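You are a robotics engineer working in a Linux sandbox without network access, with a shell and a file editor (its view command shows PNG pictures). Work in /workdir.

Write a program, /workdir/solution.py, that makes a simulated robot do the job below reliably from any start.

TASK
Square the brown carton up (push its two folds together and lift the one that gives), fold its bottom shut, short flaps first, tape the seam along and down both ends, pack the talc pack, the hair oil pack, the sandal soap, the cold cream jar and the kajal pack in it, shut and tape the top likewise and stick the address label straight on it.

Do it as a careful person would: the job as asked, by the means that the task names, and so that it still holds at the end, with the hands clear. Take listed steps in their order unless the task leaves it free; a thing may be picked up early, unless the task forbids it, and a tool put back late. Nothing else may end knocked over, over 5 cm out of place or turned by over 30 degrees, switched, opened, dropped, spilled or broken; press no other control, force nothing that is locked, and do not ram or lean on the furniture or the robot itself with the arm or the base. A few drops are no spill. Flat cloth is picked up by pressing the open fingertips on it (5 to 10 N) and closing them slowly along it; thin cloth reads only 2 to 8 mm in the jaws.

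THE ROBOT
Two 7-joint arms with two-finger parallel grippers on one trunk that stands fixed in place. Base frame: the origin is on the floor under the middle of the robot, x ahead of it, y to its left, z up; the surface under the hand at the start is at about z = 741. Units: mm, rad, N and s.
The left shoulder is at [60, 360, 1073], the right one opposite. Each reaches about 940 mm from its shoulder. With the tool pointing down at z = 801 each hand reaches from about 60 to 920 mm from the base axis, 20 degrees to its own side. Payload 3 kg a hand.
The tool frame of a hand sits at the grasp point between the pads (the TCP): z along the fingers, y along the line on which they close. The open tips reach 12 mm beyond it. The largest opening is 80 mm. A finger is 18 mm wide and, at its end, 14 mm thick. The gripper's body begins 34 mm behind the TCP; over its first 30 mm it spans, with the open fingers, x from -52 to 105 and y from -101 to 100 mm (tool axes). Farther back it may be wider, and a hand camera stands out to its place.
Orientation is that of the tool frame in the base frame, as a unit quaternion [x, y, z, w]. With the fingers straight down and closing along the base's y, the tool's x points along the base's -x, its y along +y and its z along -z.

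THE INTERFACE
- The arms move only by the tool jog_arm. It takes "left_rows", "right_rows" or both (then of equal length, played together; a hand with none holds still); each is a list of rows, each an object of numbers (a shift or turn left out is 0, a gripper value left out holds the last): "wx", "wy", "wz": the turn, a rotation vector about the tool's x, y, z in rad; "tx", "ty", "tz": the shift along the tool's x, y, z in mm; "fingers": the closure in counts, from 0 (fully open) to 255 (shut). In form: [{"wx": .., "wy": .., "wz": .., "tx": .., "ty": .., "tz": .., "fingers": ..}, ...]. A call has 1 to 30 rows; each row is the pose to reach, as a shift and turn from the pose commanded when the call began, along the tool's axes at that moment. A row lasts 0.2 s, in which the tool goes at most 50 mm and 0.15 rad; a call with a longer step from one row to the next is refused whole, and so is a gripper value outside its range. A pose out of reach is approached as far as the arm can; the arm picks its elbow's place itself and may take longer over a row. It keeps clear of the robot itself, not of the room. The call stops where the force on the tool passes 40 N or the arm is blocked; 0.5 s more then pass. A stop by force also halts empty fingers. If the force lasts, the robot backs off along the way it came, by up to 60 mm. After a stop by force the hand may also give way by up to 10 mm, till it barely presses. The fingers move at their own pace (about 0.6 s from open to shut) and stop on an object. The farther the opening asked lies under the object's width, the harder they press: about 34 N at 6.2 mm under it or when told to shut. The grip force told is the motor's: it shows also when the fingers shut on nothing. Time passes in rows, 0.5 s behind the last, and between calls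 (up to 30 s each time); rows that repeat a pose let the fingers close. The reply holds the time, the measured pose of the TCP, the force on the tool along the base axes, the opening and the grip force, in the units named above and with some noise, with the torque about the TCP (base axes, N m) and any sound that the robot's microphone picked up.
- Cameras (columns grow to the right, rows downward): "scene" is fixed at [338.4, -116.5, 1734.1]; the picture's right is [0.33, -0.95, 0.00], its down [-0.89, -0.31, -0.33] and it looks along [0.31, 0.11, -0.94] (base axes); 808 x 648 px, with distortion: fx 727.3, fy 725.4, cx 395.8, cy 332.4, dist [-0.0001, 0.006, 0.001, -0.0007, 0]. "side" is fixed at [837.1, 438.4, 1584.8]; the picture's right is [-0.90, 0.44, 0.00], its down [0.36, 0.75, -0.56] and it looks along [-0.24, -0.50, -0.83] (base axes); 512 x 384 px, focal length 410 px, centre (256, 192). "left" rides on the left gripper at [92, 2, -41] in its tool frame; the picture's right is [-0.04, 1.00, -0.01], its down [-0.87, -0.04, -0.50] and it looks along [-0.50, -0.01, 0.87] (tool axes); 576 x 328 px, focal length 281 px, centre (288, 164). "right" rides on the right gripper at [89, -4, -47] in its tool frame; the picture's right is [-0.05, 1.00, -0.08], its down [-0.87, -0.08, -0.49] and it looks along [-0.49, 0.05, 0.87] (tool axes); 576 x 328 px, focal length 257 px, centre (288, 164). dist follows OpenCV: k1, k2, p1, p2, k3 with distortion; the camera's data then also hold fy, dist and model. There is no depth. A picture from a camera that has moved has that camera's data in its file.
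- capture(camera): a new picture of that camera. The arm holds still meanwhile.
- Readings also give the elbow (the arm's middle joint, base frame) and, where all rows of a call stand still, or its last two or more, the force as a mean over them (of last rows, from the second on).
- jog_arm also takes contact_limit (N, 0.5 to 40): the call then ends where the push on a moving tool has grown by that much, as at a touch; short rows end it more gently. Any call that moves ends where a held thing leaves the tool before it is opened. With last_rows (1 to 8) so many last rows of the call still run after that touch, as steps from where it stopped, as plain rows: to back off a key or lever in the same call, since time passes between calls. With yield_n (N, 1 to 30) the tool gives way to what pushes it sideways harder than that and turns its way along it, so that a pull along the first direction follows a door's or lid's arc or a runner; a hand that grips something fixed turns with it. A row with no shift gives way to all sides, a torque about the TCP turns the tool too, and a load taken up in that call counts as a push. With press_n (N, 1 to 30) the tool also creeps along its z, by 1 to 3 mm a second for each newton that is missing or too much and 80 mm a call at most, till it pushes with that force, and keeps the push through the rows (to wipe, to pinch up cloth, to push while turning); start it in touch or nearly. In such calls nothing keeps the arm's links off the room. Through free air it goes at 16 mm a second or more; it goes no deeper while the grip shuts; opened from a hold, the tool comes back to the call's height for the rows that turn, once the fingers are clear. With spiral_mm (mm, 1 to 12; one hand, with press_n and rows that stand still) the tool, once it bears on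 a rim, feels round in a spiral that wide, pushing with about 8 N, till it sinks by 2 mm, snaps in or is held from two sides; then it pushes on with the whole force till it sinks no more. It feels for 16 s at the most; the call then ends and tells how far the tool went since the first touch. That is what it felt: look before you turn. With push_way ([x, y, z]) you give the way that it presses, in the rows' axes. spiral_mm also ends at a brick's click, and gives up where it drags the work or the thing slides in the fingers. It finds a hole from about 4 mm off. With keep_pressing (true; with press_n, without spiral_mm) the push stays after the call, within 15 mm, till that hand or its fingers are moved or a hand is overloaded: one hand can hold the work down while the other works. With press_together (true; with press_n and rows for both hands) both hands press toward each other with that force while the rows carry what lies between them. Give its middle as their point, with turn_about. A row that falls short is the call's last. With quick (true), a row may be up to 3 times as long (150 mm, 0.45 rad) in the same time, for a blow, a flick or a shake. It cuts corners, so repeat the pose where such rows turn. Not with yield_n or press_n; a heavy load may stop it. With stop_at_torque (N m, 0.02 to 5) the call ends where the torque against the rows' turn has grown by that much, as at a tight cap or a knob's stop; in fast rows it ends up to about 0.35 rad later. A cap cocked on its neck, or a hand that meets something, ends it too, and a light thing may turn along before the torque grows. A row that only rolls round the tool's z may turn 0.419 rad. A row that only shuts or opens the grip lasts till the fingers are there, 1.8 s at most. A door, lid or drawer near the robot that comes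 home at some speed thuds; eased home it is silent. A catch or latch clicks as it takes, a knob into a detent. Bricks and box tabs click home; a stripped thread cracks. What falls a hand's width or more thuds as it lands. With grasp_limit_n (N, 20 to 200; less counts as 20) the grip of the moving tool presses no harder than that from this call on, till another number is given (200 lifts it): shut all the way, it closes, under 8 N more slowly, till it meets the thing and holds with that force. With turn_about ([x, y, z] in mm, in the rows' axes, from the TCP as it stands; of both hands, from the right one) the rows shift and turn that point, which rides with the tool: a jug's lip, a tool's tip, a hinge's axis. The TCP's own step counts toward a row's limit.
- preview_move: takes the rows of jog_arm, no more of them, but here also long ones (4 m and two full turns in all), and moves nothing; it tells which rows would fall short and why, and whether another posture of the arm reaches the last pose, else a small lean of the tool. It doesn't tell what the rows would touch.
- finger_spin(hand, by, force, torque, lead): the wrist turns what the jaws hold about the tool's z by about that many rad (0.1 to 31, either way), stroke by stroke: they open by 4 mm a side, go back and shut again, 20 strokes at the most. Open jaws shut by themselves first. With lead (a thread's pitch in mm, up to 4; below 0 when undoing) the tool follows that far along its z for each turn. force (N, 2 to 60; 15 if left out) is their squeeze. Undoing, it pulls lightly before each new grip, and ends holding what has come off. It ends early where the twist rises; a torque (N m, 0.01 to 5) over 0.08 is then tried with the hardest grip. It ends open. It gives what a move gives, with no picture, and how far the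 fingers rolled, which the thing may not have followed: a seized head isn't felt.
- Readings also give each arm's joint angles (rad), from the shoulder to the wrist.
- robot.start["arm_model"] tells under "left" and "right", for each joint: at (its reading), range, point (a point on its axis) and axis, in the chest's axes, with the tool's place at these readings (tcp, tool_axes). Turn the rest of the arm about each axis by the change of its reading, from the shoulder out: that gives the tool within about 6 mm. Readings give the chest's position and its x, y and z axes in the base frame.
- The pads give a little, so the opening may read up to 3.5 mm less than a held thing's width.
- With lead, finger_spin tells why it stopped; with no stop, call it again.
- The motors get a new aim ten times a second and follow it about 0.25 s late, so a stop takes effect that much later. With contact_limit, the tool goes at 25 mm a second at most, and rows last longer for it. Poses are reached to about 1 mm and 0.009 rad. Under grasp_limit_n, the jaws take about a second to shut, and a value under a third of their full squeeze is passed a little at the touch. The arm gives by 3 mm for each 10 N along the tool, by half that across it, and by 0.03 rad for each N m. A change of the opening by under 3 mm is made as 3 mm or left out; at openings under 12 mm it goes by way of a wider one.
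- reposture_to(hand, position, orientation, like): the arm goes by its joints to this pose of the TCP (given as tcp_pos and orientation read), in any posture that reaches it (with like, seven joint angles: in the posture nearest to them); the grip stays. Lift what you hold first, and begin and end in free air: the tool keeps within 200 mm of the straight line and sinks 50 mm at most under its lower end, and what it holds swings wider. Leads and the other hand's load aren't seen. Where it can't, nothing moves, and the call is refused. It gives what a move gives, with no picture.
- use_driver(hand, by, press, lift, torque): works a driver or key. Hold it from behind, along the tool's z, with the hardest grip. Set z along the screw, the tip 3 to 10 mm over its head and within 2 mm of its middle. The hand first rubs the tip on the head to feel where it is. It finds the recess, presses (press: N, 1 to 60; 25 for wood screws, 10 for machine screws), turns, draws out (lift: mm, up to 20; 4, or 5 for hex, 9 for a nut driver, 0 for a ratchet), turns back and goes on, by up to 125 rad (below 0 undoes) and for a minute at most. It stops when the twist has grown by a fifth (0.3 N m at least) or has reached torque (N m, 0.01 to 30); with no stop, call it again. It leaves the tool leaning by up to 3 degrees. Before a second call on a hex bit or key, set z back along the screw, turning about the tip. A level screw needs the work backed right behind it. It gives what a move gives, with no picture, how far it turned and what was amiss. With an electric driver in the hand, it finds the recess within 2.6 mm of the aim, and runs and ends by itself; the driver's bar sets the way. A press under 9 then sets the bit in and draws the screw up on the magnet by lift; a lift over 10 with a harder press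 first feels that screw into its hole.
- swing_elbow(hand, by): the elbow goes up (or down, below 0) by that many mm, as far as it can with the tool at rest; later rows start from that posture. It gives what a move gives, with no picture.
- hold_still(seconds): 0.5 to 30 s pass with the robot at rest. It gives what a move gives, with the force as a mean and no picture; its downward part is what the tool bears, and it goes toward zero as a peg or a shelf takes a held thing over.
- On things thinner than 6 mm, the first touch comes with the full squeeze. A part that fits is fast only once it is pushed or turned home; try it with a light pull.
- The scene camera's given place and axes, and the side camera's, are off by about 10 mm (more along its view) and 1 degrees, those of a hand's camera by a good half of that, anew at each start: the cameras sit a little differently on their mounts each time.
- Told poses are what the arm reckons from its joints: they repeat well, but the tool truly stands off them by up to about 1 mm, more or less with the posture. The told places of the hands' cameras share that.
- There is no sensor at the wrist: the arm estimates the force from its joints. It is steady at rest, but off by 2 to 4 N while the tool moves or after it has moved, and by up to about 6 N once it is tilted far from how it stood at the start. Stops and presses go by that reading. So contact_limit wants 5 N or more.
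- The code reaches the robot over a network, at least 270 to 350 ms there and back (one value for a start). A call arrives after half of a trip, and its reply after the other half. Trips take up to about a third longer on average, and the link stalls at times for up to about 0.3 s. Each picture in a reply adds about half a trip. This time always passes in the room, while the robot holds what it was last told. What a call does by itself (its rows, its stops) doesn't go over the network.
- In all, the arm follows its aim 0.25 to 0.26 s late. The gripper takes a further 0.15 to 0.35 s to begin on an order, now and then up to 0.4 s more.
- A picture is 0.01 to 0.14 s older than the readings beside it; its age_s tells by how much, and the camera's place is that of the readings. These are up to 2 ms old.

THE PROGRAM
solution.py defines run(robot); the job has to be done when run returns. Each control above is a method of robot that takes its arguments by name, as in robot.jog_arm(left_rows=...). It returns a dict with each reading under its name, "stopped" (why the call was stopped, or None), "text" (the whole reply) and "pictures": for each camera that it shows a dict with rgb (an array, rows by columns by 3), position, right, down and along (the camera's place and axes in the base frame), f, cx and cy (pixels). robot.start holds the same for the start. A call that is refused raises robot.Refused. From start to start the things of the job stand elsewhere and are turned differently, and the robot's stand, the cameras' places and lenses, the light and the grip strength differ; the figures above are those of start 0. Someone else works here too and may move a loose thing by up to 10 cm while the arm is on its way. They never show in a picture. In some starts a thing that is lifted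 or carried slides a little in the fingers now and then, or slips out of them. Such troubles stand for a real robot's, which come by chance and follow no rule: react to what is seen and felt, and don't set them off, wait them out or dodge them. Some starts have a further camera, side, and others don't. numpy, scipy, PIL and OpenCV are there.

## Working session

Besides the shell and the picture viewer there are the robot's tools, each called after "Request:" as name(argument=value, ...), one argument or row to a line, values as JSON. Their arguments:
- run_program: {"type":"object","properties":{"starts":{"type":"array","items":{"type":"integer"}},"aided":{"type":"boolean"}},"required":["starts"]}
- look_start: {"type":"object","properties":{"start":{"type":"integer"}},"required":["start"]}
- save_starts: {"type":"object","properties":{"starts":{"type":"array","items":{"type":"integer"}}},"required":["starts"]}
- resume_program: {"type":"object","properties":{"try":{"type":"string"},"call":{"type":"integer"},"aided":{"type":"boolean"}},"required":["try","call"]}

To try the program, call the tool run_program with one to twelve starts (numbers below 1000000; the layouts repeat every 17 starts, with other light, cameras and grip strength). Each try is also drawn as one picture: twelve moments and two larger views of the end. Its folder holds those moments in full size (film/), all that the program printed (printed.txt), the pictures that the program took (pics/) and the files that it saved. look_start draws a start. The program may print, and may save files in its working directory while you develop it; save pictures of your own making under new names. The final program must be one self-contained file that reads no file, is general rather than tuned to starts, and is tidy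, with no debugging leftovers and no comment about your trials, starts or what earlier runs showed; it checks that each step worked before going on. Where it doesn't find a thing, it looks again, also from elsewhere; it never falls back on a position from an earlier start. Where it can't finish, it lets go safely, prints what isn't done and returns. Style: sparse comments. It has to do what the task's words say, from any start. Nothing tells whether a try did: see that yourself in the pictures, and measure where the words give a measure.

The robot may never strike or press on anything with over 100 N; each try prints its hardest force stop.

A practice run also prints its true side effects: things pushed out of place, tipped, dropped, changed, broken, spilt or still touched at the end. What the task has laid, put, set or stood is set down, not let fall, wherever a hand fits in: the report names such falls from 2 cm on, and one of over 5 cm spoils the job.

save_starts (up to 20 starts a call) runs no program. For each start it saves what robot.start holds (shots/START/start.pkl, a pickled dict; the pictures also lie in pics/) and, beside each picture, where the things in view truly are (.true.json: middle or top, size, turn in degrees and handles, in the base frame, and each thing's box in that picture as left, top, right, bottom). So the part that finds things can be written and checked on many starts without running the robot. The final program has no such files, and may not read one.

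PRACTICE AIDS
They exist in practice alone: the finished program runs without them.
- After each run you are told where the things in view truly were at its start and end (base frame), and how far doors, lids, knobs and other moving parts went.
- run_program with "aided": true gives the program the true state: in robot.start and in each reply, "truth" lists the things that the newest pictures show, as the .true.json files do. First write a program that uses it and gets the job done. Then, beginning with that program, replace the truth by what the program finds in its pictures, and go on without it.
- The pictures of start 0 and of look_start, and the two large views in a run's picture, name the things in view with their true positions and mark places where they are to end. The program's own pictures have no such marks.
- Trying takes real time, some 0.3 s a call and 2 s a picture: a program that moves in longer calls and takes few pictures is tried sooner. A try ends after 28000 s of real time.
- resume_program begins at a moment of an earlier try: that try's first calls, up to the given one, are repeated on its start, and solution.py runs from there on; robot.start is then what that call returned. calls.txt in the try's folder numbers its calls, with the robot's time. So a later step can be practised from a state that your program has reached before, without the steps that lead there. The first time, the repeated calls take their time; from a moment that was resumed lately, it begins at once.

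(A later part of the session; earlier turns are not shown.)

Request:
run_program(
  starts=[510,511,512,513,514,515,516,517,518,519,520,521],
)

```text
start 510: the program ran to its end; ended at 1440 s after 643 calls; force stops 0; side effects: none; picture: runs/111_start510/film.png
truly, at the start (base frame, mm): brown carton middle [653.0, -157.0, 743.0], turned -77.0 degrees; talc pack middle [709.0, 51.0, 756.0], turned -160.0 degrees; brown carton inside top [612.0, -167.0, 820.0], turned -77.0 degrees; hair oil pack middle [850.0, 19.0, 759.0], turned 152.0 degrees; sandal soap middle [587.0, 30.0, 754.0], turned -2.0 degrees; cold cream jar middle [589.0, 223.0, 757.0], turned 78.0 degrees; kajal pack middle [625.0, 121.0, 751.0], turned 98.0 degrees; address label middle [821.0, 178.0, 816.0], turned -95.0 degrees; brown carton back bottom flap middle [603.0, -323.0, 752.0], turned to 0.0 degrees (shut 90.0, open 0.0); brown carton right bottom flap middle [615.0, -356.0, 746.0], turned to -0.0 degrees (shut 90.0, open 0.0); brown carton front bottom flap middle [569.0, -177.0, 743.0], turned to 0.0 degrees (shut 90.0, open 0.0); brown carton left bottom flap middle [565.0, -142.0, 750.0], turned to 0.0 degrees (shut 90.0, open 0.0); brown carton back wall middle [687.0, -303.0, 752.0], turned to 178.0 degrees (shut 90.0, open 0.0); brown carton right wall middle [695.0, -338.0, 746.0], turned to 2.0 degrees (shut 90.0, open 0.0); brown carton left wall middle [645.0, -123.0, 750.0], turned to 2.0 degrees (shut 90.0, open 0.0); brown carton back top flap middle [771.0, -284.0, 752.0], turned to 0.0 degrees (shut 90.0, open 0.0)
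truly, at the end (base frame, mm): brown carton middle [656.0, -164.0, 791.0], turned -9.0 degrees; talc pack middle [715.0, -252.0, 763.0], turned -101.0 degrees; brown carton inside top [644.0, -240.0, 749.0], turned -9.0 degrees; hair oil pack middle [578.0, -218.0, 766.0], turned -100.0 degrees; sandal soap middle [641.0, -232.0, 758.0], turned 81.0 degrees; kajal pack middle [705.0, -247.0, 787.0], turned 80.0 degrees; address label middle [651.0, -208.0, 841.0], turned -99.0 degrees; brown carton back top flap middle [639.0, -278.0, 839.0], turned to 90.2 degrees (shut 90.0, open 0.0); brown carton left top flap middle [572.0, -229.0, 836.0], turned to 89.9 degrees (shut 90.0, open 0.0); brown carton back wall middle [633.0, -316.0, 791.0], turned to 90.2 degrees (shut 90.0, open 0.0); brown carton left wall middle [534.0, -224.0, 791.0], turned to 89.8 degrees (shut 90.0, open 0.0)
truly, parts that move: brown carton back bottom flap turns from 90 (shut) to 0 (open) degrees: 0 at the start, 0 to 90.3 on the way, 90 at the end; brown carton right bottom flap turns from 90 (shut) to 0 (open) degrees: -0 at the start, -0 to 103.4 on the way, 89.7 at the end; brown carton front bottom flap turns from 90 (shut) to 0 (open) degrees: 0 at the start, 0 to 90.3 on the way, 90 at the end; brown carton left bottom flap turns from 90 (shut) to 0 (open) degrees: 0 at the start, 0 to 101 on the way, 89.7 at the end; brown carton back wall turns from 90 (shut) to 0 (open) degrees: 178 at the start, 47.8 to 178 on the way, 90.2 at the end; brown carton right wall turns from 90 (shut) to 0 (open) degrees: 2 at the start, 2 to 132.2 on the way, 89.8 at the end; brown carton left wall turns from 90 (shut) to 0 (open) degrees: 2 at the start, 2 to 100 on the way, 89.8 at the end; brown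 carton back top flap turns from 90 (shut) to 0 (open) degrees: 0 at the start, -45.1 to 90.3 on the way, 90.2 at the end
The parcel is packed, taped and labelled.

start 511: the program ran to its end; ended at 1316 s after 586 calls; force stops 0; side effects: none; picture: runs/111_start511/film.png
truly, at the start (base frame, mm): brown carton middle [730.0, -171.0, 732.0], turned -84.0 degrees; talc pack middle [906.0, -96.0, 745.0], turned -91.0 degrees; brown carton inside top [688.0, -176.0, 809.0], turned -84.0 degrees; hair oil pack middle [843.0, 7.0, 748.0], turned 5.0 degrees; sandal soap middle [692.0, -9.0, 744.0], turned -82.0 degrees; cold cream jar middle [642.0, 178.0, 748.0], turned 56.0 degrees; kajal pack middle [582.0, 21.0, 740.0], turned -159.0 degrees; address label middle [830.0, 134.0, 805.0], turned -91.0 degrees; label feeder middle [856.0, 133.0, 768.0], turned -91.0 degrees; brown carton front bottom flap middle [644.0, -180.0, 732.0], turned to 0.0 degrees (shut 90.0, open 0.0); brown carton left bottom flap middle [644.0, -145.0, 739.0], turned to 0.0 degrees (shut 90.0, open 0.0); brown carton back bottom flap middle [661.0, -329.0, 741.0], turned to 0.0 degrees (shut 90.0, open 0.0); brown carton left wall middle [726.0, -136.0, 739.0], turned to 2.0 degrees (shut 90.0, open 0.0); brown carton back wall middle [747.0, -320.0, 741.0], turned to 178.0 degrees (shut 90.0, open 0.0); brown carton left top flap middle [808.0, -127.0, 739.0], turned to 0.0 degrees (shut 90.0, open 0.0)
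truly, at the end (base frame, mm): brown carton middle [659.0, -245.0, 732.0], turned -82.0 degrees; talc pack middle [829.0, -93.0, 745.0], turned -107.0 degrees; brown carton inside top [618.0, -251.0, 809.0], turned -82.0 degrees; hair oil pack middle [843.0, 7.0, 748.0], turned 5.0 degrees; sandal soap middle [702.0, 18.0, 744.0], turned 0.0 degrees; cold cream jar middle [642.0, 178.0, 748.0], turned 56.0 degrees; kajal pack middle [582.0, 21.0, 740.0], turned -159.0 degrees; address label middle [830.0, 134.0, 805.0], turned -91.0 degrees; brown carton back bottom flap middle [595.0, -406.0, 741.0], turned to 0.0 degrees (shut 90.0, open 0.0); brown carton back wall middle [680.0, -394.0, 741.0], turned to 178.0 degrees (shut 90.0, open 0.0); brown carton front bottom flap middle [574.0, -258.0, 732.0], turned to 0.0 degrees (shut 90.0, open 0.0)
truly, parts that move: brown carton front bottom flap turns from 90 (shut) to 0 (open) degrees: 0 at the start, 0 to 0 on the way, 0 at the end; brown carton left bottom flap turns from 90 (shut) to 0 (open) degrees: 0 at the start, 0 to 0 on the way, 0 at the end; brown carton back bottom flap turns from 90 (shut) to 0 (open) degrees: 0 at the start, 0 to 0 on the way, 0 at the end; brown carton left wall turns from 90 (shut) to 0 (open) degrees: 2 at the start, 2 to 2 on the way, 2 at the end; brown carton back wall turns from 90 (shut) to 0 (open) degrees: 178 at the start, 178 to 178 on the way, 178 at the end; brown carton left top flap turns from 90 (shut) to 0 (open) degrees: 0 at the start, 0 to 0 on the way, 0 at the end; brown carton front top flap turns from 90 (shut) to 0 (open) degrees: 0 at the start, 0 to 0 on the way, 0 at the end; brown carton back top flap turns from 90 (shut) to 0 (open) degrees: 0 at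 the start, 0 to 0 on the way, 0 at the end
Trying to square the carton up: the goods can't be moved off the place for the carton.
Trying to square the carton up: the goods can't be moved off the place for the carton.
Trying to square the carton up: the goods can't be moved off the place for the carton.
Trying to square the carton up: the goods can't be moved off the place for the carton.
Not done: square the carton up; stand it bottom up; fold the bottom shut; tape the bottom; turn the carton over; spread the long flaps; turn the carton round; spread the short flaps; pack the talc pack; pack the hair oil pack; pack the sandal soap; pack the cold cream jar; pack the kajal pack; raise the long flaps; fold the top shut; tape the top; stick the label on; press the label down; put the tape gun back.

start 512: the program ran to its end; ended at 354 s after 173 calls; force stops 1, the hardest at 40 N; side effects: none; picture: runs/111_start512/film.png
truly, at the start (base frame, mm): brown carton middle [727.0, -17.0, 732.0], turned -100.0 degrees; talc pack middle [886.0, 201.0, 744.0], turned -164.0 degrees; brown carton inside top [685.0, -10.0, 809.0], turned -100.0 degrees; hair oil pack middle [556.0, 155.0, 747.0], turned -70.0 degrees; sandal soap middle [542.0, 331.0, 743.0], turned 0.0 degrees; cold cream jar middle [632.0, 384.0, 748.0], turned 25.0 degrees; kajal pack middle [672.0, 253.0, 740.0], turned 150.0 degrees; address label middle [774.0, 313.0, 805.0], turned -83.0 degrees; brown carton back bottom flap middle [616.0, -150.0, 741.0], turned to 0.0 degrees (shut 90.0, open 0.0); brown carton right bottom flap middle [614.0, -185.0, 735.0], turned to -0.0 degrees (shut 90.0, open 0.0); brown carton front bottom flap middle [642.0, -3.0, 732.0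], turned to 0.0 degrees (shut 90.0, open 0.0); brown carton left bottom flap middle [652.0, 31.0, 739.0], turned to 0.0 degrees (shut 90.0, open 0.0); brown carton back wall middle [701.0, -165.0, 741.0], turned to 178.0 degrees (shut 90.0, open 0.0); brown carton left wall middle [733.0, 17.0, 739.0], turned to 2.0 degrees (shut 90.0, open 0.0); label feeder middle [800.0, 316.0, 768.0], turned -83.0 degrees; brown carton back top flap middle [786.0, -180.0, 741.0], turned to 0.0 degrees (shut 90.0, open 0.0)
truly, at the end (base frame, mm): brown carton middle [658.0, -228.0, 732.0], turned -82.0 degrees; talc pack middle [886.0, 201.0, 744.0], turned -164.0 degrees; brown carton inside top [616.0, -234.0, 809.0], turned -82.0 degrees; hair oil pack middle [556.0, 155.0, 747.0], turned -70.0 degrees; sandal soap middle [542.0, 331.0, 743.0], turned 0.0 degrees; cold cream jar middle [632.0, 384.0, 748.0], turned 25.0 degrees; kajal pack middle [672.0, 253.0, 740.0], turned 150.0 degrees; address label middle [774.0, 313.0, 805.0], turned -83.0 degrees; brown carton back bottom flap middle [588.0, -351.0, 835.0], turned to 0.1 degrees (shut 90.0, open 0.0); brown carton right bottom flap middle [600.0, -405.0, 783.0], turned to 0.5 degrees (shut 90.0, open 0.0); brown carton back wall middle [674.0, -339.0, 836.0], turned to 138.4 degrees (shut 90.0, open 0.0); brown carton right wall middle [681.0, -393.0, 782.0], turned to 41.6 degrees (shut 90.0, open 0.0); brown carton back top flap middle [759.0, -326.0, 835.0], turned to 0.1 degrees (shut 90.0, open 0.0)
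truly, parts that move: brown carton back bottom flap turns from 90 (shut) to 0 (open) degrees: 0 at the start, 0 to 0.1 on the way, 0.1 at the end; brown carton right bottom flap turns from 90 (shut) to 0 (open) degrees: -0 at the start, -0 to 0.5 on the way, 0.5 at the end; brown carton front bottom flap turns from 90 (shut) to 0 (open) degrees: 0 at the start, 0 to 0.9 on the way, 0.7 at the end; brown carton left bottom flap turns from 90 (shut) to 0 (open) degrees: 0 at the start, -0.3 to 0 on the way, -0.3 at the end; brown carton back wall turns from 90 (shut) to 0 (open) degrees: 178 at the start, 76 to 178 on the way, 138.4 at the end; brown carton left wall turns from 90 (shut) to 0 (open) degrees: 2 at the start, 2 to 104 on the way, 41.6 at the end; brown carton back top flap turns from 90 (shut) to 0 (open) degrees: 0 at the start, 0 to 0.1 on the way, 0.1 at the end; brown carton left top flap turns from 90 (shut) to 0 (open) degrees: 0 at the start, -0.1 to 0 on the way, -0.1 at the end
Trying to square the carton up: a move was stopped: stopped in row 4 (left hand): the force on the tool passed its limit at 40 N (the readings are from after the stop); the commanded pose is now the measured one.
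Trying to square the carton up: the carton's walls don't stay up.
Trying to square the carton up: the flat carton isn't seen.
Trying to square the carton up: the flat carton isn't seen.
Not done: square the carton up; stand it bottom up; fold the bottom shut; tape the bottom; turn the carton over; spread the long flaps; turn the carton round; spread the short flaps; pack the talc pack; pack the hair oil pack; pack the sandal soap; pack the cold cream jar; pack the kajal pack; raise the long flaps; fold the top shut; tape the top; stick the label on; press the label down; put the tape gun back.

start 513: the program ran to its end; ended at 1541 s after 686 calls; force stops 0; side effects: none; picture: runs/111_start513/film.png
truly, at the start (base frame, mm): brown carton middle [694.0, -178.0, 748.0], turned -99.0 degrees; talc pack middle [885.0, -43.0, 761.0], turned 102.0 degrees; brown carton inside top [652.0, -172.0, 825.0], turned -99.0 degrees; hair oil pack middle [642.0, 95.0, 764.0], turned -75.0 degrees; sandal soap middle [745.0, 52.0, 760.0], turned 32.0 degrees; cold cream jar middle [572.0, 109.0, 763.0], turned -142.0 degrees; kajal pack middle [554.0, -25.0, 756.0], turned -102.0 degrees; address label middle [851.0, 179.0, 822.0], turned -93.0 degrees; brown carton back bottom flap middle [586.0, -313.0, 757.0], turned to 0.0 degrees (shut 90.0, open 0.0); brown carton right bottom flap middle [584.0, -348.0, 751.0], turned to -0.0 degrees (shut 90.0, open 0.0); label feeder middle [877.0, 178.0, 784.0], turned -93.0 degrees; brown carton front bottom flap middle [609.0, -165.0, 748.0], turned to 0.0 degrees (shut 90.0, open 0.0); brown carton left bottom flap middle [618.0, -131.0, 755.0], turned to 0.0 degrees (shut 90.0, open 0.0); brown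 carton back wall middle [671.0, -326.0, 757.0], turned to 178.0 degrees (shut 90.0, open 0.0); brown carton right wall middle [665.0, -361.0, 751.0], turned to 2.0 degrees (shut 90.0, open 0.0); brown carton left wall middle [699.0, -144.0, 755.0], turned to 2.0 degrees (shut 90.0, open 0.0)
truly, at the end (base frame, mm): brown carton middle [658.0, -163.0, 796.0], turned -9.0 degrees; talc pack middle [719.0, -249.0, 768.0], turned -102.0 degrees; brown carton inside top [646.0, -239.0, 754.0], turned -9.0 degrees; sandal soap middle [641.0, -234.0, 763.0], turned 82.0 degrees; cold cream jar middle [642.0, -225.0, 793.0], turned -61.0 degrees; kajal pack middle [708.0, -243.0, 792.0], turned 79.0 degrees; address label middle [651.0, -206.0, 847.0], turned -99.0 degrees; brown carton back top flap middle [642.0, -278.0, 845.0], turned to 90.2 degrees (shut 90.0, open 0.0); brown carton left top flap middle [574.0, -228.0, 841.0], turned to 89.9 degrees (shut 90.0, open 0.0); brown carton back wall middle [636.0, -315.0, 797.0], turned to 90.6 degrees (shut 90.0, open 0.0); brown carton left wall middle [536.0, -222.0, 797.0], turned to 89.4 degrees (shut 90.0, open 0.0)
truly, parts that move: brown carton back bottom flap turns from 90 (shut) to 0 (open) degrees: 0 at the start, 0 to 90.3 on the way, 90 at the end; brown carton right bottom flap turns from 90 (shut) to 0 (open) degrees: -0 at the start, -0 to 100.7 on the way, 89.7 at the end; brown carton front bottom flap turns from 90 (shut) to 0 (open) degrees: 0 at the start, 0 to 90.3 on the way, 90 at the end; brown carton left bottom flap turns from 90 (shut) to 0 (open) degrees: 0 at the start, 0 to 100.1 on the way, 89.7 at the end; brown carton back wall turns from 90 (shut) to 0 (open) degrees: 178 at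 the start, 48.2 to 178 on the way, 90.6 at the end; brown carton right wall turns from 90 (shut) to 0 (open) degrees: 2 at the start, 2 to 131.8 on the way, 89.4 at the end; brown carton left wall turns from 90 (shut) to 0 (open) degrees: 2 at the start, 2 to 99.4 on the way, 89.4 at the end; brown carton left top flap turns from 90 (shut) to 0 (open) degrees: 0 at the start, -33.5 to 104.6 on the way, 89.9 at the end
Trying to pack the kajal pack: the right hand has missed its hold.
The parcel is packed, taped and labelled.

start 514: the program ran to its end; ended at 1563 s after 693 calls; force stops 0; side effects: none; picture: runs/111_start514/film.png
truly, at the start (base frame, mm): brown carton middle [670.0, -121.0, 737.0], turned -79.0 degrees; talc pack middle [907.0, 118.0, 749.0], turned -110.0 degrees; brown carton inside top [628.0, -128.0, 813.0], turned -79.0 degrees; hair oil pack middle [716.0, 118.0, 752.0], turned 161.0 degrees; sandal soap middle [595.0, 196.0, 748.0], turned 97.0 degrees; cold cream jar middle [675.0, 288.0, 751.0], turned -22.0 degrees; kajal pack middle [595.0, 92.0, 745.0], turned -94.0 degrees; address label middle [817.0, 278.0, 810.0], turned -76.0 degrees; brown carton front bottom flap middle [585.0, -137.0, 737.0], turned to 0.0 degrees (shut 90.0, open 0.0); brown carton left bottom flap middle [582.0, -101.0, 743.0], turned to 0.0 degrees (shut 90.0, open 0.0); brown carton back bottom flap middle [613.0, -284.0, 746.0], turned to 0.0 degrees (shut 90.0, open 0.0); brown carton left wall middle [663.0, -86.0, 743.0], turned to 2.0 degrees (shut 90.0, open 0.0); brown carton back wall middle [698.0, -268.0, 746.0], turned to 178.0 degrees (shut 90.0, open 0.0); label feeder middle [842.0, 284.0, 772.0], turned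 -76.0 degrees; brown carton left top flap middle [744.0, -71.0, 743.0], turned to 0.0 degrees (shut 90.0, open 0.0); brown carton front top flap middle [755.0, -104.0, 737.0], turned to 0.0 degrees (shut 90.0, open 0.0)
truly, at the end (base frame, mm): brown carton middle [655.0, -163.0, 785.0], turned -9.0 degrees; talc pack middle [715.0, -250.0, 757.0], turned -101.0 degrees; brown carton inside top [643.0, -239.0, 743.0], turned -9.0 degrees; hair oil pack middle [575.0, -215.0, 759.0], turned -100.0 degrees; sandal soap middle [639.0, -231.0, 751.0], turned 81.0 degrees; cold cream jar middle [638.0, -224.0, 780.0], turned 16.0 degrees; kajal pack middle [703.0, -247.0, 780.0], turned 80.0 degrees; address label middle [650.0, -208.0, 835.0], turned -99.0 degrees; brown carton back top flap middle [640.0, -278.0, 833.0], turned to 90.2 degrees (shut 90.0, open 0.0); brown carton left top flap middle [572.0, -227.0, 829.0], turned to 89.9 degrees (shut 90.0, open 0.0); brown carton back wall middle [634.0, -315.0, 785.0], turned to 91.3 degrees (shut 90.0, open 0.0); brown carton left wall middle [534.0, -222.0, 785.0], turned to 88.7 degrees (shut 90.0, open 0.0)
truly, parts that move: brown carton front bottom flap turns from 90 (shut) to 0 (open) degrees: 0 at the start, 0 to 90.3 on the way, 90 at the end; brown carton left bottom flap turns from 90 (shut) to 0 (open) degrees: 0 at the start, 0 to 98.5 on the way, 89.7 at the end; brown carton back bottom flap turns from 90 (shut) to 0 (open) degrees: 0 at the start, 0 to 90.3 on the way, 90 at the end; brown carton left wall turns from 90 (shut) to 0 (open) degrees: 2 at the start, 2 to 132 on the way, 88.7 at the end; brown carton back wall turns from 90 (shut) to 0 (open) degrees: 178 at the start, 48 to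 178 on the way, 91.3 at the end; brown carton left top flap turns from 90 (shut) to 0 (open) degrees: 0 at the start, -33.7 to 100.1 on the way, 89.9 at the end; brown carton front top flap turns from 90 (shut) to 0 (open) degrees: 0 at the start, -34.6 to 90.3 on the way, 90.2 at the end; brown carton back top flap turns from 90 (shut) to 0 (open) degrees: 0 at the start, -44.1 to 90.3 on the way, 90.2 at the end
Trying to pack the cold cream jar: the left hand has missed its hold.
The parcel is packed, taped and labelled.

start 515: the program ran to its end; ended at 1600 s after 703 calls; force stops 0; side effects: none; picture: runs/111_start515/film.png
truly, at the start (base frame, mm): brown carton middle [691.0, -49.0, 737.0], turned -92.0 degrees; talc pack middle [832.0, 181.0, 750.0], turned 18.0 degrees; brown carton inside top [649.0, -48.0, 814.0], turned -92.0 degrees; hair oil pack middle [704.0, 165.0, 753.0], turned -66.0 degrees; sandal soap middle [546.0, 186.0, 749.0], turned -97.0 degrees; cold cream jar middle [554.0, 362.0, 751.0], turned -12.0 degrees; kajal pack middle [608.0, 247.0, 745.0], turned 86.0 degrees; address label middle [777.0, 315.0, 810.0], turned -80.0 degrees; brown carton back wall middle [687.0, -199.0, 746.0], turned to 178.0 degrees (shut 90.0, open 0.0); brown carton back bottom flap middle [600.0, -197.0, 746.0], turned to 0.0 degrees (shut 90.0, open 0.0); brown carton right bottom flap middle [603.0, -232.0, 740.0], turned to -0.0 degrees (shut 90.0, open 0.0); brown carton right wall middle [686.0, -235.0, 740.0], turned to 2.0 degrees (shut 90.0, open 0.0); brown carton back top flap middle [773.0, -202.0, 746.0], turned to 0.0 degrees (shut 90.0, open 0.0); brown carton front bottom flap middle [605.0, -47.0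, 737.0], turned to 0.0 degrees (shut 90.0, open 0.0); brown carton left bottom flap middle [610.0, -12.0, 743.0], turned to 0.0 degrees (shut 90.0, open 0.0); brown carton left wall middle [692.0, -14.0, 743.0], turned to 2.0 degrees (shut 90.0, open 0.0)
truly, at the end (base frame, mm): brown carton middle [654.0, -139.0, 785.0], turned -8.0 degrees; talc pack middle [712.0, -225.0, 757.0], turned 79.0 degrees; brown carton inside top [642.0, -215.0, 743.0], turned -8.0 degrees; hair oil pack middle [572.0, -193.0, 760.0], turned -99.0 degrees; sandal soap middle [639.0, -204.0, 752.0], turned -99.0 degrees; cold cream jar middle [638.0, -202.0, 781.0], turned 6.0 degrees; kajal pack middle [700.0, -222.0, 782.0], turned 80.0 degrees; address label middle [649.0, -182.0, 835.0], turned -98.0 degrees; brown carton back top flap middle [637.0, -253.0, 833.0], turned to 90.2 degrees (shut 90.0, open 0.0); brown carton back wall middle [631.0, -291.0, 785.0], turned to 90.2 degrees (shut 90.0, open 0.0); brown carton left top flap middle [570.0, -204.0, 829.0], turned to 89.9 degrees (shut 90.0, open 0.0); brown carton left wall middle [532.0, -199.0, 785.0], turned to 89.8 degrees (shut 90.0, open 0.0)
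truly, parts that move: brown carton back wall turns from 90 (shut) to 0 (open) degrees: 178 at the start, 47.7 to 178 on the way, 90.2 at the end; brown carton back bottom flap turns from 90 (shut) to 0 (open) degrees: 0 at the start, 0 to 90.3 on the way, 90 at the end; brown carton right bottom flap turns from 90 (shut) to 0 (open) degrees: -0 at the start, -0 to 103.6 on the way, 89.7 at the end; brown carton right wall turns from 90 (shut) to 0 (open) degrees: 2 at the start, 2 to 132.3 on the way, 89.8 at the end; brown carton back top flap turns from 90 (shut) to 0 (open) degrees: 0 at the start, -44.6 to 90.3 on the way, 90.2 at the end; brown carton front bottom flap turns from 90 (shut) to 0 (open) degrees: 0 at the start, 0 to 90.3 on the way, 90 at the end; brown carton left bottom flap turns from 90 (shut) to 0 (open) degrees: 0 at the start, 0 to 100.6 on the way, 89.7 at the end; brown carton left wall turns from 90 (shut) to 0 (open) degrees: 2 at the start, 2 to 100.3 on the way, 89.8 at the end
The parcel is packed, taped and labelled.

start 516: the program ran to its end; ended at 1562 s after 697 calls; force stops 0; side effects: none; picture: runs/111_start516/film.png
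truly, at the start (base frame, mm): talc pack middle [635.0, -51.0, 763.0], turned 162.0 degrees; brown carton inside top [671.0, -244.0, 826.0], turned -102.0 degrees; hair oil pack middle [575.0, 127.0, 766.0], turned 88.0 degrees; sandal soap middle [745.0, 47.0, 761.0], turned -21.0 degrees; cold cream jar middle [652.0, 172.0, 766.0], turned -170.0 degrees; kajal pack middle [853.0, -47.0, 758.0], turned 43.0 degrees; address label middle [857.0, 103.0, 823.0], turned -79.0 degrees; brown carton back bottom flap middle [597.0, -382.0, 759.0], turned to 0.0 degrees (shut 90.0, open 0.0); brown carton back wall middle [682.0, -400.0, 759.0], turned to 178.0 degrees (shut 90.0, open 0.0); brown carton front bottom flap middle [628.0, -235.0, 750.0], turned to 0.0 degrees (shut 90.0, open 0.0); brown carton left bottom flap middle [639.0, -202.0, 756.0], turned to 0.0 degrees (shut 90.0, open 0.0); brown carton back top flap middle [766.0, -417.0, 759.0], turned to 0.0 degrees (shut 90.0, open 0.0); rack shelf middle [564.0, 802.0, 755.0], turned -87.0 degrees; brown carton left wall middle [719.0, -218.0, 756.0], turned to 2.0 degrees (shut 90.0, open 0.0); brown carton front top flap middle [797.0, -270.0, 750.0], turned to 0.0 degrees (shut 90.0, open 0.0); green nail polish middle [729.0, 662.0, 785.0], turned -65.0 degrees
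truly, at the end (base frame, mm): brown carton middle [656.0, -165.0, 798.0], turned -9.0 degrees; talc pack middle [718.0, -251.0, 770.0], turned -101.0 degrees; brown carton inside top [643.0, -240.0, 756.0], turned -9.0 degrees; hair oil pack middle [578.0, -220.0, 773.0], turned 79.0 degrees; sandal soap middle [641.0, -231.0, 765.0], turned 80.0 degrees; cold cream jar middle [641.0, -228.0, 797.0], turned -132.0 degrees; kajal pack middle [704.0, -248.0, 796.0], turned 80.0 degrees; address label middle [650.0, -207.0, 848.0], turned -99.0 degrees; brown carton back top flap middle [639.0, -279.0, 846.0], turned to 90.2 degrees (shut 90.0, open 0.0); brown carton left top flap middle [572.0, -228.0, 842.0], turned to 89.9 degrees (shut 90.0, open 0.0); brown carton back wall middle [632.0, -316.0, 798.0], turned to 90.7 degrees (shut 90.0, open 0.0); brown carton left wall middle [534.0, -222.0, 798.0], turned to 89.3 degrees (shut 90.0, open 0.0)
truly, parts that move: brown carton back bottom flap turns from 90 (shut) to 0 (open) degrees: 0 at the start, 0 to 90.3 on the way, 90 at the end; brown carton back wall turns from 90 (shut) to 0 (open) degrees: 178 at the start, 47.8 to 178 on the way, 90.7 at the end; brown carton front bottom flap turns from 90 (shut) to 0 (open) degrees: 0 at the start, 0 to 90.3 on the way, 90 at the end; brown carton left bottom flap turns from 90 (shut) to 0 (open) degrees: 0 at the start, 0 to 99.9 on the way, 89.7 at the end; brown carton back top flap turns from 90 (shut) to 0 (open) degrees: 0 at the start, -43.6 to 90.3 on the way, 90.2 at the end; brown carton left wall turns from 90 (shut) to 0 (open) degrees: 2 at the start, 2 to 132.2 on the way, 89.3 at the end; brown carton front top flap turns from 90 (shut) to 0 (open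) degrees: 0 at the start, -34.3 to 90.3 on the way, 90.2 at the end; brown carton left top flap turns from 90 (shut) to 0 (open) degrees: 0 at the start, -33.5 to 100.8 on the way, 89.9 at the end
The parcel is packed, taped and labelled.

start 517: the program ran to its end; ended at 1584 s after 711 calls; force stops 0; side effects: none; picture: runs/111_start517/film.png
truly, at the start (base frame, mm): brown carton middle [765.0, -148.0, 737.0], turned -85.0 degrees; talc pack middle [827.0, 97.0, 750.0], turned -69.0 degrees; brown carton inside top [723.0, -152.0, 813.0], turned -85.0 degrees; hair oil pack middle [616.0, 118.0, 753.0], turned -37.0 degrees; sandal soap middle [632.0, 276.0, 748.0], turned -76.0 degrees; cold cream jar middle [728.0, 206.0, 753.0], turned 129.0 degrees; kajal pack middle [648.0, 29.0, 745.0], turned 6.0 degrees; address label middle [844.0, 243.0, 810.0], turned -75.0 degrees; brown carton front bottom flap middle [679.0, -155.0, 737.0], turned to 0.0 degrees (shut 90.0, open 0.0); brown carton back bottom flap middle [692.0, -305.0, 746.0], turned to 0.0 degrees (shut 90.0, open 0.0); brown carton left bottom flap middle [680.0, -120.0, 743.0], turned to 0.0 degrees (shut 90.0, open 0.0); brown carton back wall middle [778.0, -298.0, 746.0], turned to 178.0 degrees (shut 90.0, open 0.0); brown carton left wall middle [762.0, -113.0, 743.0], turned to 2.0 degrees (shut 90.0, open 0.0); brown carton front top flap middle [851.0, -141.0, 737.0], turned to 0.0 degrees (shut 90.0, open 0.0); brown carton back top flap middle [864.0, -290.0, 746.0], turned to 0.0 degrees (shut 90.0, open 0.0); brown carton left top flap middle [844.0, -106.0, 743.0], turned to 0.0 degrees (shut 90.0, open 0.0)
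truly, at the end (base frame, mm): brown carton middle [659.0, -163.0, 785.0], turned -8.0 degrees; talc pack middle [720.0, -243.0, 757.0], turned 79.0 degrees; brown carton inside top [648.0, -239.0, 743.0], turned -8.0 degrees; hair oil pack middle [579.0, -219.0, 760.0], turned 79.0 degrees; sandal soap middle [647.0, -226.0, 752.0], turned -99.0 degrees; cold cream jar middle [645.0, -224.0, 783.0], turned 168.0 degrees; kajal pack middle [708.0, -238.0, 782.0], turned 78.0 degrees; address label middle [651.0, -206.0, 835.0], turned -98.0 degrees; brown carton back top flap middle [644.0, -278.0, 833.0], turned to 90.2 degrees (shut 90.0, open 0.0); brown carton left top flap middle [576.0, -228.0, 829.0], turned to 89.9 degrees (shut 90.0, open 0.0); brown carton back wall middle [638.0, -316.0, 785.0], turned to 90.8 degrees (shut 90.0, open 0.0); brown carton left wall middle [538.0, -223.0, 785.0], turned to 89.2 degrees (shut 90.0, open 0.0)
truly, parts that move: brown carton front bottom flap turns from 90 (shut) to 0 (open) degrees: 0 at the start, 0 to 90.3 on the way, 90 at the end; brown carton back bottom flap turns from 90 (shut) to 0 (open) degrees: 0 at the start, 0 to 90.3 on the way, 90 at the end; brown carton left bottom flap turns from 90 (shut) to 0 (open) degrees: 0 at the start, 0 to 102.8 on the way, 89.7 at the end; brown carton back wall turns from 90 (shut) to 0 (open) degrees: 178 at the start, 48 to 178 on the way, 90.8 at the end; brown carton left wall turns from 90 (shut) to 0 (open) degrees: 2 at the start, 2 to 132 on the way, 89.2 at the end; brown carton front top flap turns from 90 (shut) to 0 (open) degrees: 0 at the start, -35.6 to 90.3 on the way, 90.2 at the end; brown carton back top flap turns from 90 (shut) to 0 (open)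 degrees: 0 at the start, -43.4 to 90.3 on the way, 90.2 at the end; brown carton left top flap turns from 90 (shut) to 0 (open) degrees: 0 at the start, -34.4 to 101.7 on the way, 89.9 at the end
Trying to pack the sandal soap: the right hand has missed its hold.
The parcel is packed, taped and labelled.

start 518: the program ran to its end; ended at 1604 s after 702 calls; force stops 0; side effects: none; picture: runs/111_start518/film.png
truly, at the start (base frame, mm): brown carton middle [700.0, -268.0, 750.0], turned -95.0 degrees; talc pack middle [660.0, 11.0, 762.0], turned -129.0 degrees; brown carton inside top [658.0, -264.0, 827.0], turned -95.0 degrees; hair oil pack middle [567.0, -2.0, 765.0], turned 84.0 degrees; sandal soap middle [558.0, 145.0, 761.0], turned -151.0 degrees; cold cream jar middle [703.0, 192.0, 767.0], turned -105.0 degrees; kajal pack middle [803.0, -15.0, 758.0], turned 118.0 degrees; address label middle [795.0, 130.0, 823.0], turned -86.0 degrees; brown carton back bottom flap middle [601.0, -409.0, 759.0], turned to 0.0 degrees (shut 90.0, open 0.0); brown carton front bottom flap middle [614.0, -260.0, 750.0], turned to 0.0 degrees (shut 90.0, open 0.0); brown carton right bottom flap middle [601.0, -445.0, 753.0], turned to -0.0 degrees (shut 90.0, open 0.0); brown carton left bottom flap middle [621.0, -225.0, 756.0], turned to 0.0 degrees (shut 90.0, open 0.0); brown carton back wall middle [687.0, -417.0, 759.0], turned to 178.0 degrees (shut 90.0, open 0.0); brown carton left wall middle [703.0, -233.0, 756.0], turned to 2.0 degrees (shut 90.0, open 0.0); label feeder middle [821.0, 132.0, 786.0], turned -86.0 degrees; brown carton back top flap middle [773.0, -424.0, 759.0], turned to 0.0 degrees (shut 90.0, open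 0.0)
truly, at the end (base frame, mm): brown carton middle [656.0, -163.0, 798.0], turned -9.0 degrees; talc pack middle [715.0, -251.0, 770.0], turned -96.0 degrees; brown carton inside top [644.0, -239.0, 756.0], turned -9.0 degrees; hair oil pack middle [577.0, -225.0, 772.0], turned 80.0 degrees; sandal soap middle [640.0, -231.0, 765.0], turned -99.0 degrees; cold cream jar middle [639.0, -228.0, 796.0], turned -71.0 degrees; kajal pack middle [702.0, -250.0, 793.0], turned -101.0 degrees; address label middle [650.0, -207.0, 848.0], turned -99.0 degrees; brown carton back top flap middle [639.0, -277.0, 846.0], turned to 90.2 degrees (shut 90.0, open 0.0); brown carton left top flap middle [572.0, -228.0, 842.0], turned to 89.9 degrees (shut 90.0, open 0.0); brown carton back wall middle [633.0, -315.0, 798.0], turned to 90.2 degrees (shut 90.0, open 0.0); brown carton left wall middle [534.0, -222.0, 798.0], turned to 89.8 degrees (shut 90.0, open 0.0)
truly, parts that move: brown carton back bottom flap turns from 90 (shut) to 0 (open) degrees: 0 at the start, 0 to 90.3 on the way, 90 at the end; brown carton front bottom flap turns from 90 (shut) to 0 (open) degrees: 0 at the start, 0 to 90.3 on the way, 90 at the end; brown carton right bottom flap turns from 90 (shut) to 0 (open) degrees: -0 at the start, -0 to 102.6 on the way, 89.7 at the end; brown carton left bottom flap turns from 90 (shut) to 0 (open) degrees: 0 at the start, 0 to 101.8 on the way, 89.7 at the end; brown carton back wall turns from 90 (shut) to 0 (open) degrees: 178 at the start, 47.8 to 178 on the way, 90.2 at the end; brown carton left wall turns from 90 (shut) to 0 (open) degrees: 2 at the start, 2 to 132.2 on the way, 89.8 at the end; brown carton back top flap turns from 90 (shut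) to 0 (open) degrees: 0 at the start, -44.6 to 90.3 on the way, 90.2 at the end; brown carton left top flap turns from 90 (shut) to 0 (open) degrees: 0 at the start, -34.3 to 103.2 on the way, 89.9 at the end
Trying to pack the cold cream jar: the right hand has missed its hold.
The parcel is packed, taped and labelled.

start 519: the program ran to its end; ended at 1606 s after 722 calls; force stops 0; side effects: none; picture: runs/111_start519/film.png
truly, at the start (base frame, mm): brown carton middle [776.0, -249.0, 747.0], turned -113.0 degrees; talc pack middle [752.0, 19.0, 760.0], turned 51.0 degrees; brown carton inside top [737.0, -233.0, 824.0], turned -113.0 degrees; hair oil pack middle [631.0, 11.0, 763.0], turned 12.0 degrees; sandal soap middle [868.0, -16.0, 758.0], turned -178.0 degrees; cold cream jar middle [755.0, -89.0, 763.0], turned 119.0 degrees; kajal pack middle [729.0, 224.0, 755.0], turned 92.0 degrees; address label middle [868.0, 94.0, 820.0], turned -69.0 degrees; brown carton back bottom flap middle [638.0, -354.0, 756.0], turned to 0.0 degrees (shut 90.0, open 0.0); brown carton right bottom flap middle [628.0, -388.0, 750.0], turned to -0.0 degrees (shut 90.0, open 0.0); brown carton back wall middle [718.0, -387.0, 756.0], turned to 178.0 degrees (shut 90.0, open 0.0); brown carton front bottom flap middle [696.0, -216.0, 747.0], turned to 0.0 degrees (shut 90.0, open 0.0); brown carton left bottom flap middle [713.0, -185.0, 754.0], turned to 0.0 degrees (shut 90.0, open 0.0); brown carton right wall middle [704.0, -420.0, 750.0], turned to 2.0 degrees (shut 90.0, open 0.0); brown carton left wall middle [789.0, -217.0, 754.0], turned to 2.0 degrees (shut 90.0, open 0.0); brown carton back top flap middle [797.0, -421.0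, 756.0], turned to 0.0 degrees (shut 90.0, open 0.0)
truly, at the end (base frame, mm): brown carton middle [656.0, -164.0, 795.0], turned -9.0 degrees; talc pack middle [715.0, -248.0, 767.0], turned 78.0 degrees; brown carton inside top [644.0, -240.0, 753.0], turned -9.0 degrees; hair oil pack middle [576.0, -219.0, 770.0], turned 79.0 degrees; sandal soap middle [640.0, -230.0, 762.0], turned -100.0 degrees; cold cream jar middle [640.0, -225.0, 793.0], turned 157.0 degrees; kajal pack middle [701.0, -245.0, 791.0], turned 78.0 degrees; address label middle [650.0, -208.0, 845.0], turned -99.0 degrees; brown carton back top flap middle [639.0, -278.0, 843.0], turned to 90.2 degrees (shut 90.0, open 0.0); brown carton left top flap middle [572.0, -229.0, 840.0], turned to 89.9 degrees (shut 90.0, open 0.0); brown carton back wall middle [633.0, -316.0, 795.0], turned to 90.2 degrees (shut 90.0, open 0.0); brown carton left wall middle [534.0, -223.0, 795.0], turned to 89.8 degrees (shut 90.0, open 0.0)
truly, parts that move: brown carton back bottom flap turns from 90 (shut) to 0 (open) degrees: 0 at the start, 0 to 90.3 on the way, 90 at the end; brown carton right bottom flap turns from 90 (shut) to 0 (open) degrees: -0 at the start, -0 to 103.7 on the way, 89.7 at the end; brown carton back wall turns from 90 (shut) to 0 (open) degrees: 178 at the start, 47.6 to 178 on the way, 90.2 at the end; brown carton front bottom flap turns from 90 (shut) to 0 (open) degrees: 0 at the start, 0 to 90.3 on the way, 90 at the end; brown carton left bottom flap turns from 90 (shut) to 0 (open) degrees: 0 at the start, 0 to 101.4 on the way, 89.7 at the end; brown carton right wall turns from 90 (shut) to 0 (open) degrees: 2 at the start, 2 to 132.4 on the way, 89.8 at the end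; brown carton left wall turns from 90 (shut) to 0 (open) degrees: 2 at the start, 2 to 101.4 on the way, 89.8 at the end; brown carton back top flap turns from 90 (shut) to 0 (open) degrees: 0 at the start, -44.1 to 90.3 on the way, 90.2 at the end
The parcel is packed, taped and labelled.

start 520: the program ran to its end; ended at 1566 s after 704 calls; force stops 0; side effects: none; picture: runs/111_start520/film.png
truly, at the start (base frame, mm): brown carton middle [721.0, -200.0, 744.0], turned -64.0 degrees; talc pack middle [601.0, 55.0, 757.0], turned 178.0 degrees; brown carton inside top [683.0, -218.0, 820.0], turned -64.0 degrees; hair oil pack middle [744.0, 24.0, 760.0], turned -99.0 degrees; sandal soap middle [639.0, -43.0, 755.0], turned -102.0 degrees; cold cream jar middle [717.0, 139.0, 759.0], turned -98.0 degrees; kajal pack middle [878.0, 25.0, 752.0], turned -158.0 degrees; address label middle [817.0, 159.0, 817.0], turned -75.0 degrees; brown carton left bottom flap middle [631.0, -203.0, 750.0], turned to 0.0 degrees (shut 90.0, open 0.0); brown carton front bottom flap middle [643.0, -237.0, 744.0], turned to 0.0 degrees (shut 90.0, open 0.0); brown carton back bottom flap middle [707.0, -372.0, 753.0], turned to 0.0 degrees (shut 90.0, open 0.0); label feeder middle [842.0, 165.0, 779.0], turned -75.0 degrees; brown carton left wall middle [705.0, -168.0, 750.0], turned to 2.0 degrees (shut 90.0, open 0.0); brown carton back wall middle [785.0, -335.0, 753.0], turned to 178.0 degrees (shut 90.0, open 0.0)
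truly, at the end (base frame, mm): brown carton middle [654.0, -164.0, 792.0], turned -9.0 degrees; talc pack middle [716.0, -252.0, 764.0], turned -102.0 degrees; brown carton inside top [642.0, -240.0, 750.0], turned -9.0 degrees; hair oil pack middle [577.0, -218.0, 767.0], turned -101.0 degrees; sandal soap middle [640.0, -232.0, 759.0], turned 80.0 degrees; cold cream jar middle [639.0, -227.0, 789.0], turned -40.0 degrees; kajal pack middle [701.0, -248.0, 789.0], turned -101.0 degrees; address label middle [649.0, -208.0, 842.0], turned -99.0 degrees; brown carton back top flap middle [639.0, -278.0, 840.0], turned to 90.2 degrees (shut 90.0, open 0.0); brown carton left top flap middle [571.0, -228.0, 836.0], turned to 89.9 degrees (shut 90.0, open 0.0); brown carton back wall middle [633.0, -316.0, 792.0], turned to 91.1 degrees (shut 90.0, open 0.0); brown carton left wall middle [533.0, -223.0, 792.0], turned to 88.9 degrees (shut 90.0, open 0.0); green nail polish middle [667.0, 723.0, 780.0], turned -75.0 degrees
truly, parts that move: brown carton left bottom flap turns from 90 (shut) to 0 (open) degrees: 0 at the start, 0 to 100.2 on the way, 89.7 at the end; brown carton front bottom flap turns from 90 (shut) to 0 (open) degrees: 0 at the start, 0 to 90.3 on the way, 90 at the end; brown carton back bottom flap turns from 90 (shut) to 0 (open) degrees: 0 at the start, 0 to 90.3 on the way, 90 at the end; brown carton left wall turns from 90 (shut) to 0 (open) degrees: 2 at the start, 2 to 131.9 on the way, 88.9 at the end; brown carton back wall turns from 90 (shut) to 0 (open) degrees: 178 at the start, 48.1 to 178 on the way, 91.1 at the end; brown carton left top flap turns from 90 (shut) to 0 (open) degrees: 0 at the start, -39.9 to 101.8 on the way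, 89.9 at the end; brown carton front top flap turns from 90 (shut) to 0 (open) degrees: 0 at the start, -35.1 to 90.3 on the way, 90.2 at the end; brown carton right bottom flap turns from 90 (shut) to 0 (open) degrees: -0 at the start, -0 to 103.1 on the way, 89.7 at the end
Trying to pack the talc pack: a move was stopped: stopped in row 8 (right hand): the force on the tool changed by as much as was asked; the commanded pose now lies on the row's line, as far along as the tool got.
The parcel is packed, taped and labelled.

start 521: the program ran to its end; ended at 1729 s after 748 calls; force stops 0; side effects: none; picture: runs/111_start521/film.png
truly, at the start (base frame, mm): brown carton middle [766.0, -186.0, 735.0], turned -102.0 degrees; talc pack middle [652.0, 193.0, 749.0], turned -105.0 degrees; brown carton inside top [724.0, -178.0, 812.0], turned -102.0 degrees; hair oil pack middle [638.0, 47.0, 752.0], turned -121.0 degrees; sandal soap middle [746.0, 90.0, 748.0], turned -70.0 degrees; cold cream jar middle [760.0, 238.0, 751.0], turned 52.0 degrees; kajal pack middle [826.0, 2.0, 744.0], turned -104.0 degrees; address label middle [865.0, 155.0, 809.0], turned -71.0 degrees; brown carton back bottom flap middle [650.0, -315.0, 745.0], turned to 0.0 degrees (shut 90.0, open 0.0); brown carton front bottom flap middle [681.0, -169.0, 735.0], turned to 0.0 degrees (shut 90.0, open 0.0); brown carton left bottom flap middle [692.0, -135.0, 742.0], turned to 0.0 degrees (shut 90.0, open 0.0); brown carton back wall middle [735.0, -333.0, 745.0], turned to 178.0 degrees (shut 90.0, open 0.0); brown carton left wall middle [773.0, -152.0, 742.0], turned to 2.0 degrees (shut 90.0, open 0.0)
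truly, at the end (base frame, mm): brown carton middle [656.0, -164.0, 784.0], turned -9.0 degrees; talc pack middle [718.0, -259.0, 757.0], turned -103.0 degrees; brown carton inside top [644.0, -240.0, 742.0], turned -9.0 degrees; hair oil pack middle [575.0, -220.0, 760.0], turned -101.0 degrees; sandal soap middle [641.0, -235.0, 751.0], turned -100.0 degrees; cold cream jar middle [640.0, -230.0, 783.0], turned 106.0 degrees; kajal pack middle [708.0, -255.0, 783.0], turned -103.0 degrees; address label middle [650.0, -208.0, 834.0], turned -99.0 degrees; brown carton back top flap middle [638.0, -278.0, 832.0], turned to 90.2 degrees (shut 90.0, open 0.0); brown carton left top flap middle [571.0, -228.0, 828.0], turned to 89.9 degrees (shut 90.0, open 0.0); brown carton back wall middle [632.0, -316.0, 784.0], turned to 90.2 degrees (shut 90.0, open 0.0); brown carton left wall middle [533.0, -223.0, 784.0], turned to 89.8 degrees (shut 90.0, open 0.0); red tape gun middle [703.0, -612.0, 763.0], turned -55.0 degrees
truly, parts that move: brown carton back bottom flap turns from 90 (shut) to 0 (open) degrees: 0 at the start, 0 to 90.3 on the way, 90 at the end; brown carton front bottom flap turns from 90 (shut) to 0 (open) degrees: 0 at the start, 0 to 90.3 on the way, 90 at the end; brown carton left bottom flap turns from 90 (shut) to 0 (open) degrees: 0 at the start, 0 to 101.3 on the way, 89.7 at the end; brown carton back wall turns from 90 (shut) to 0 (open) degrees: 178 at the start, 47.4 to 178 on the way, 90.2 at the end; brown carton left wall turns from 90 (shut) to 0 (open) degrees: 2 at the start, 2 to 132.6 on the way, 89.8 at the end; brown carton left top flap turns from 90 (shut) to 0 (open) degrees: 0 at the start, -34 to 106 on the way, 89.9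 at the end; brown carton front top flap turns from 90 (shut) to 0 (open) degrees: 0 at the start, -34.6 to 90.3 on the way, 90.2 at the end; brown carton back top flap turns from 90 (shut) to 0 (open) degrees: 0 at the start, -44.9 to 90.3 on the way, 90.2 at the end
Trying to tape the top: what the right hand held has slipped out.
Trying to tape the top: what the right hand held has slipped out.
Trying to tape the top: what the right hand held has slipped out.
The parcel is packed, taped and labelled.
```

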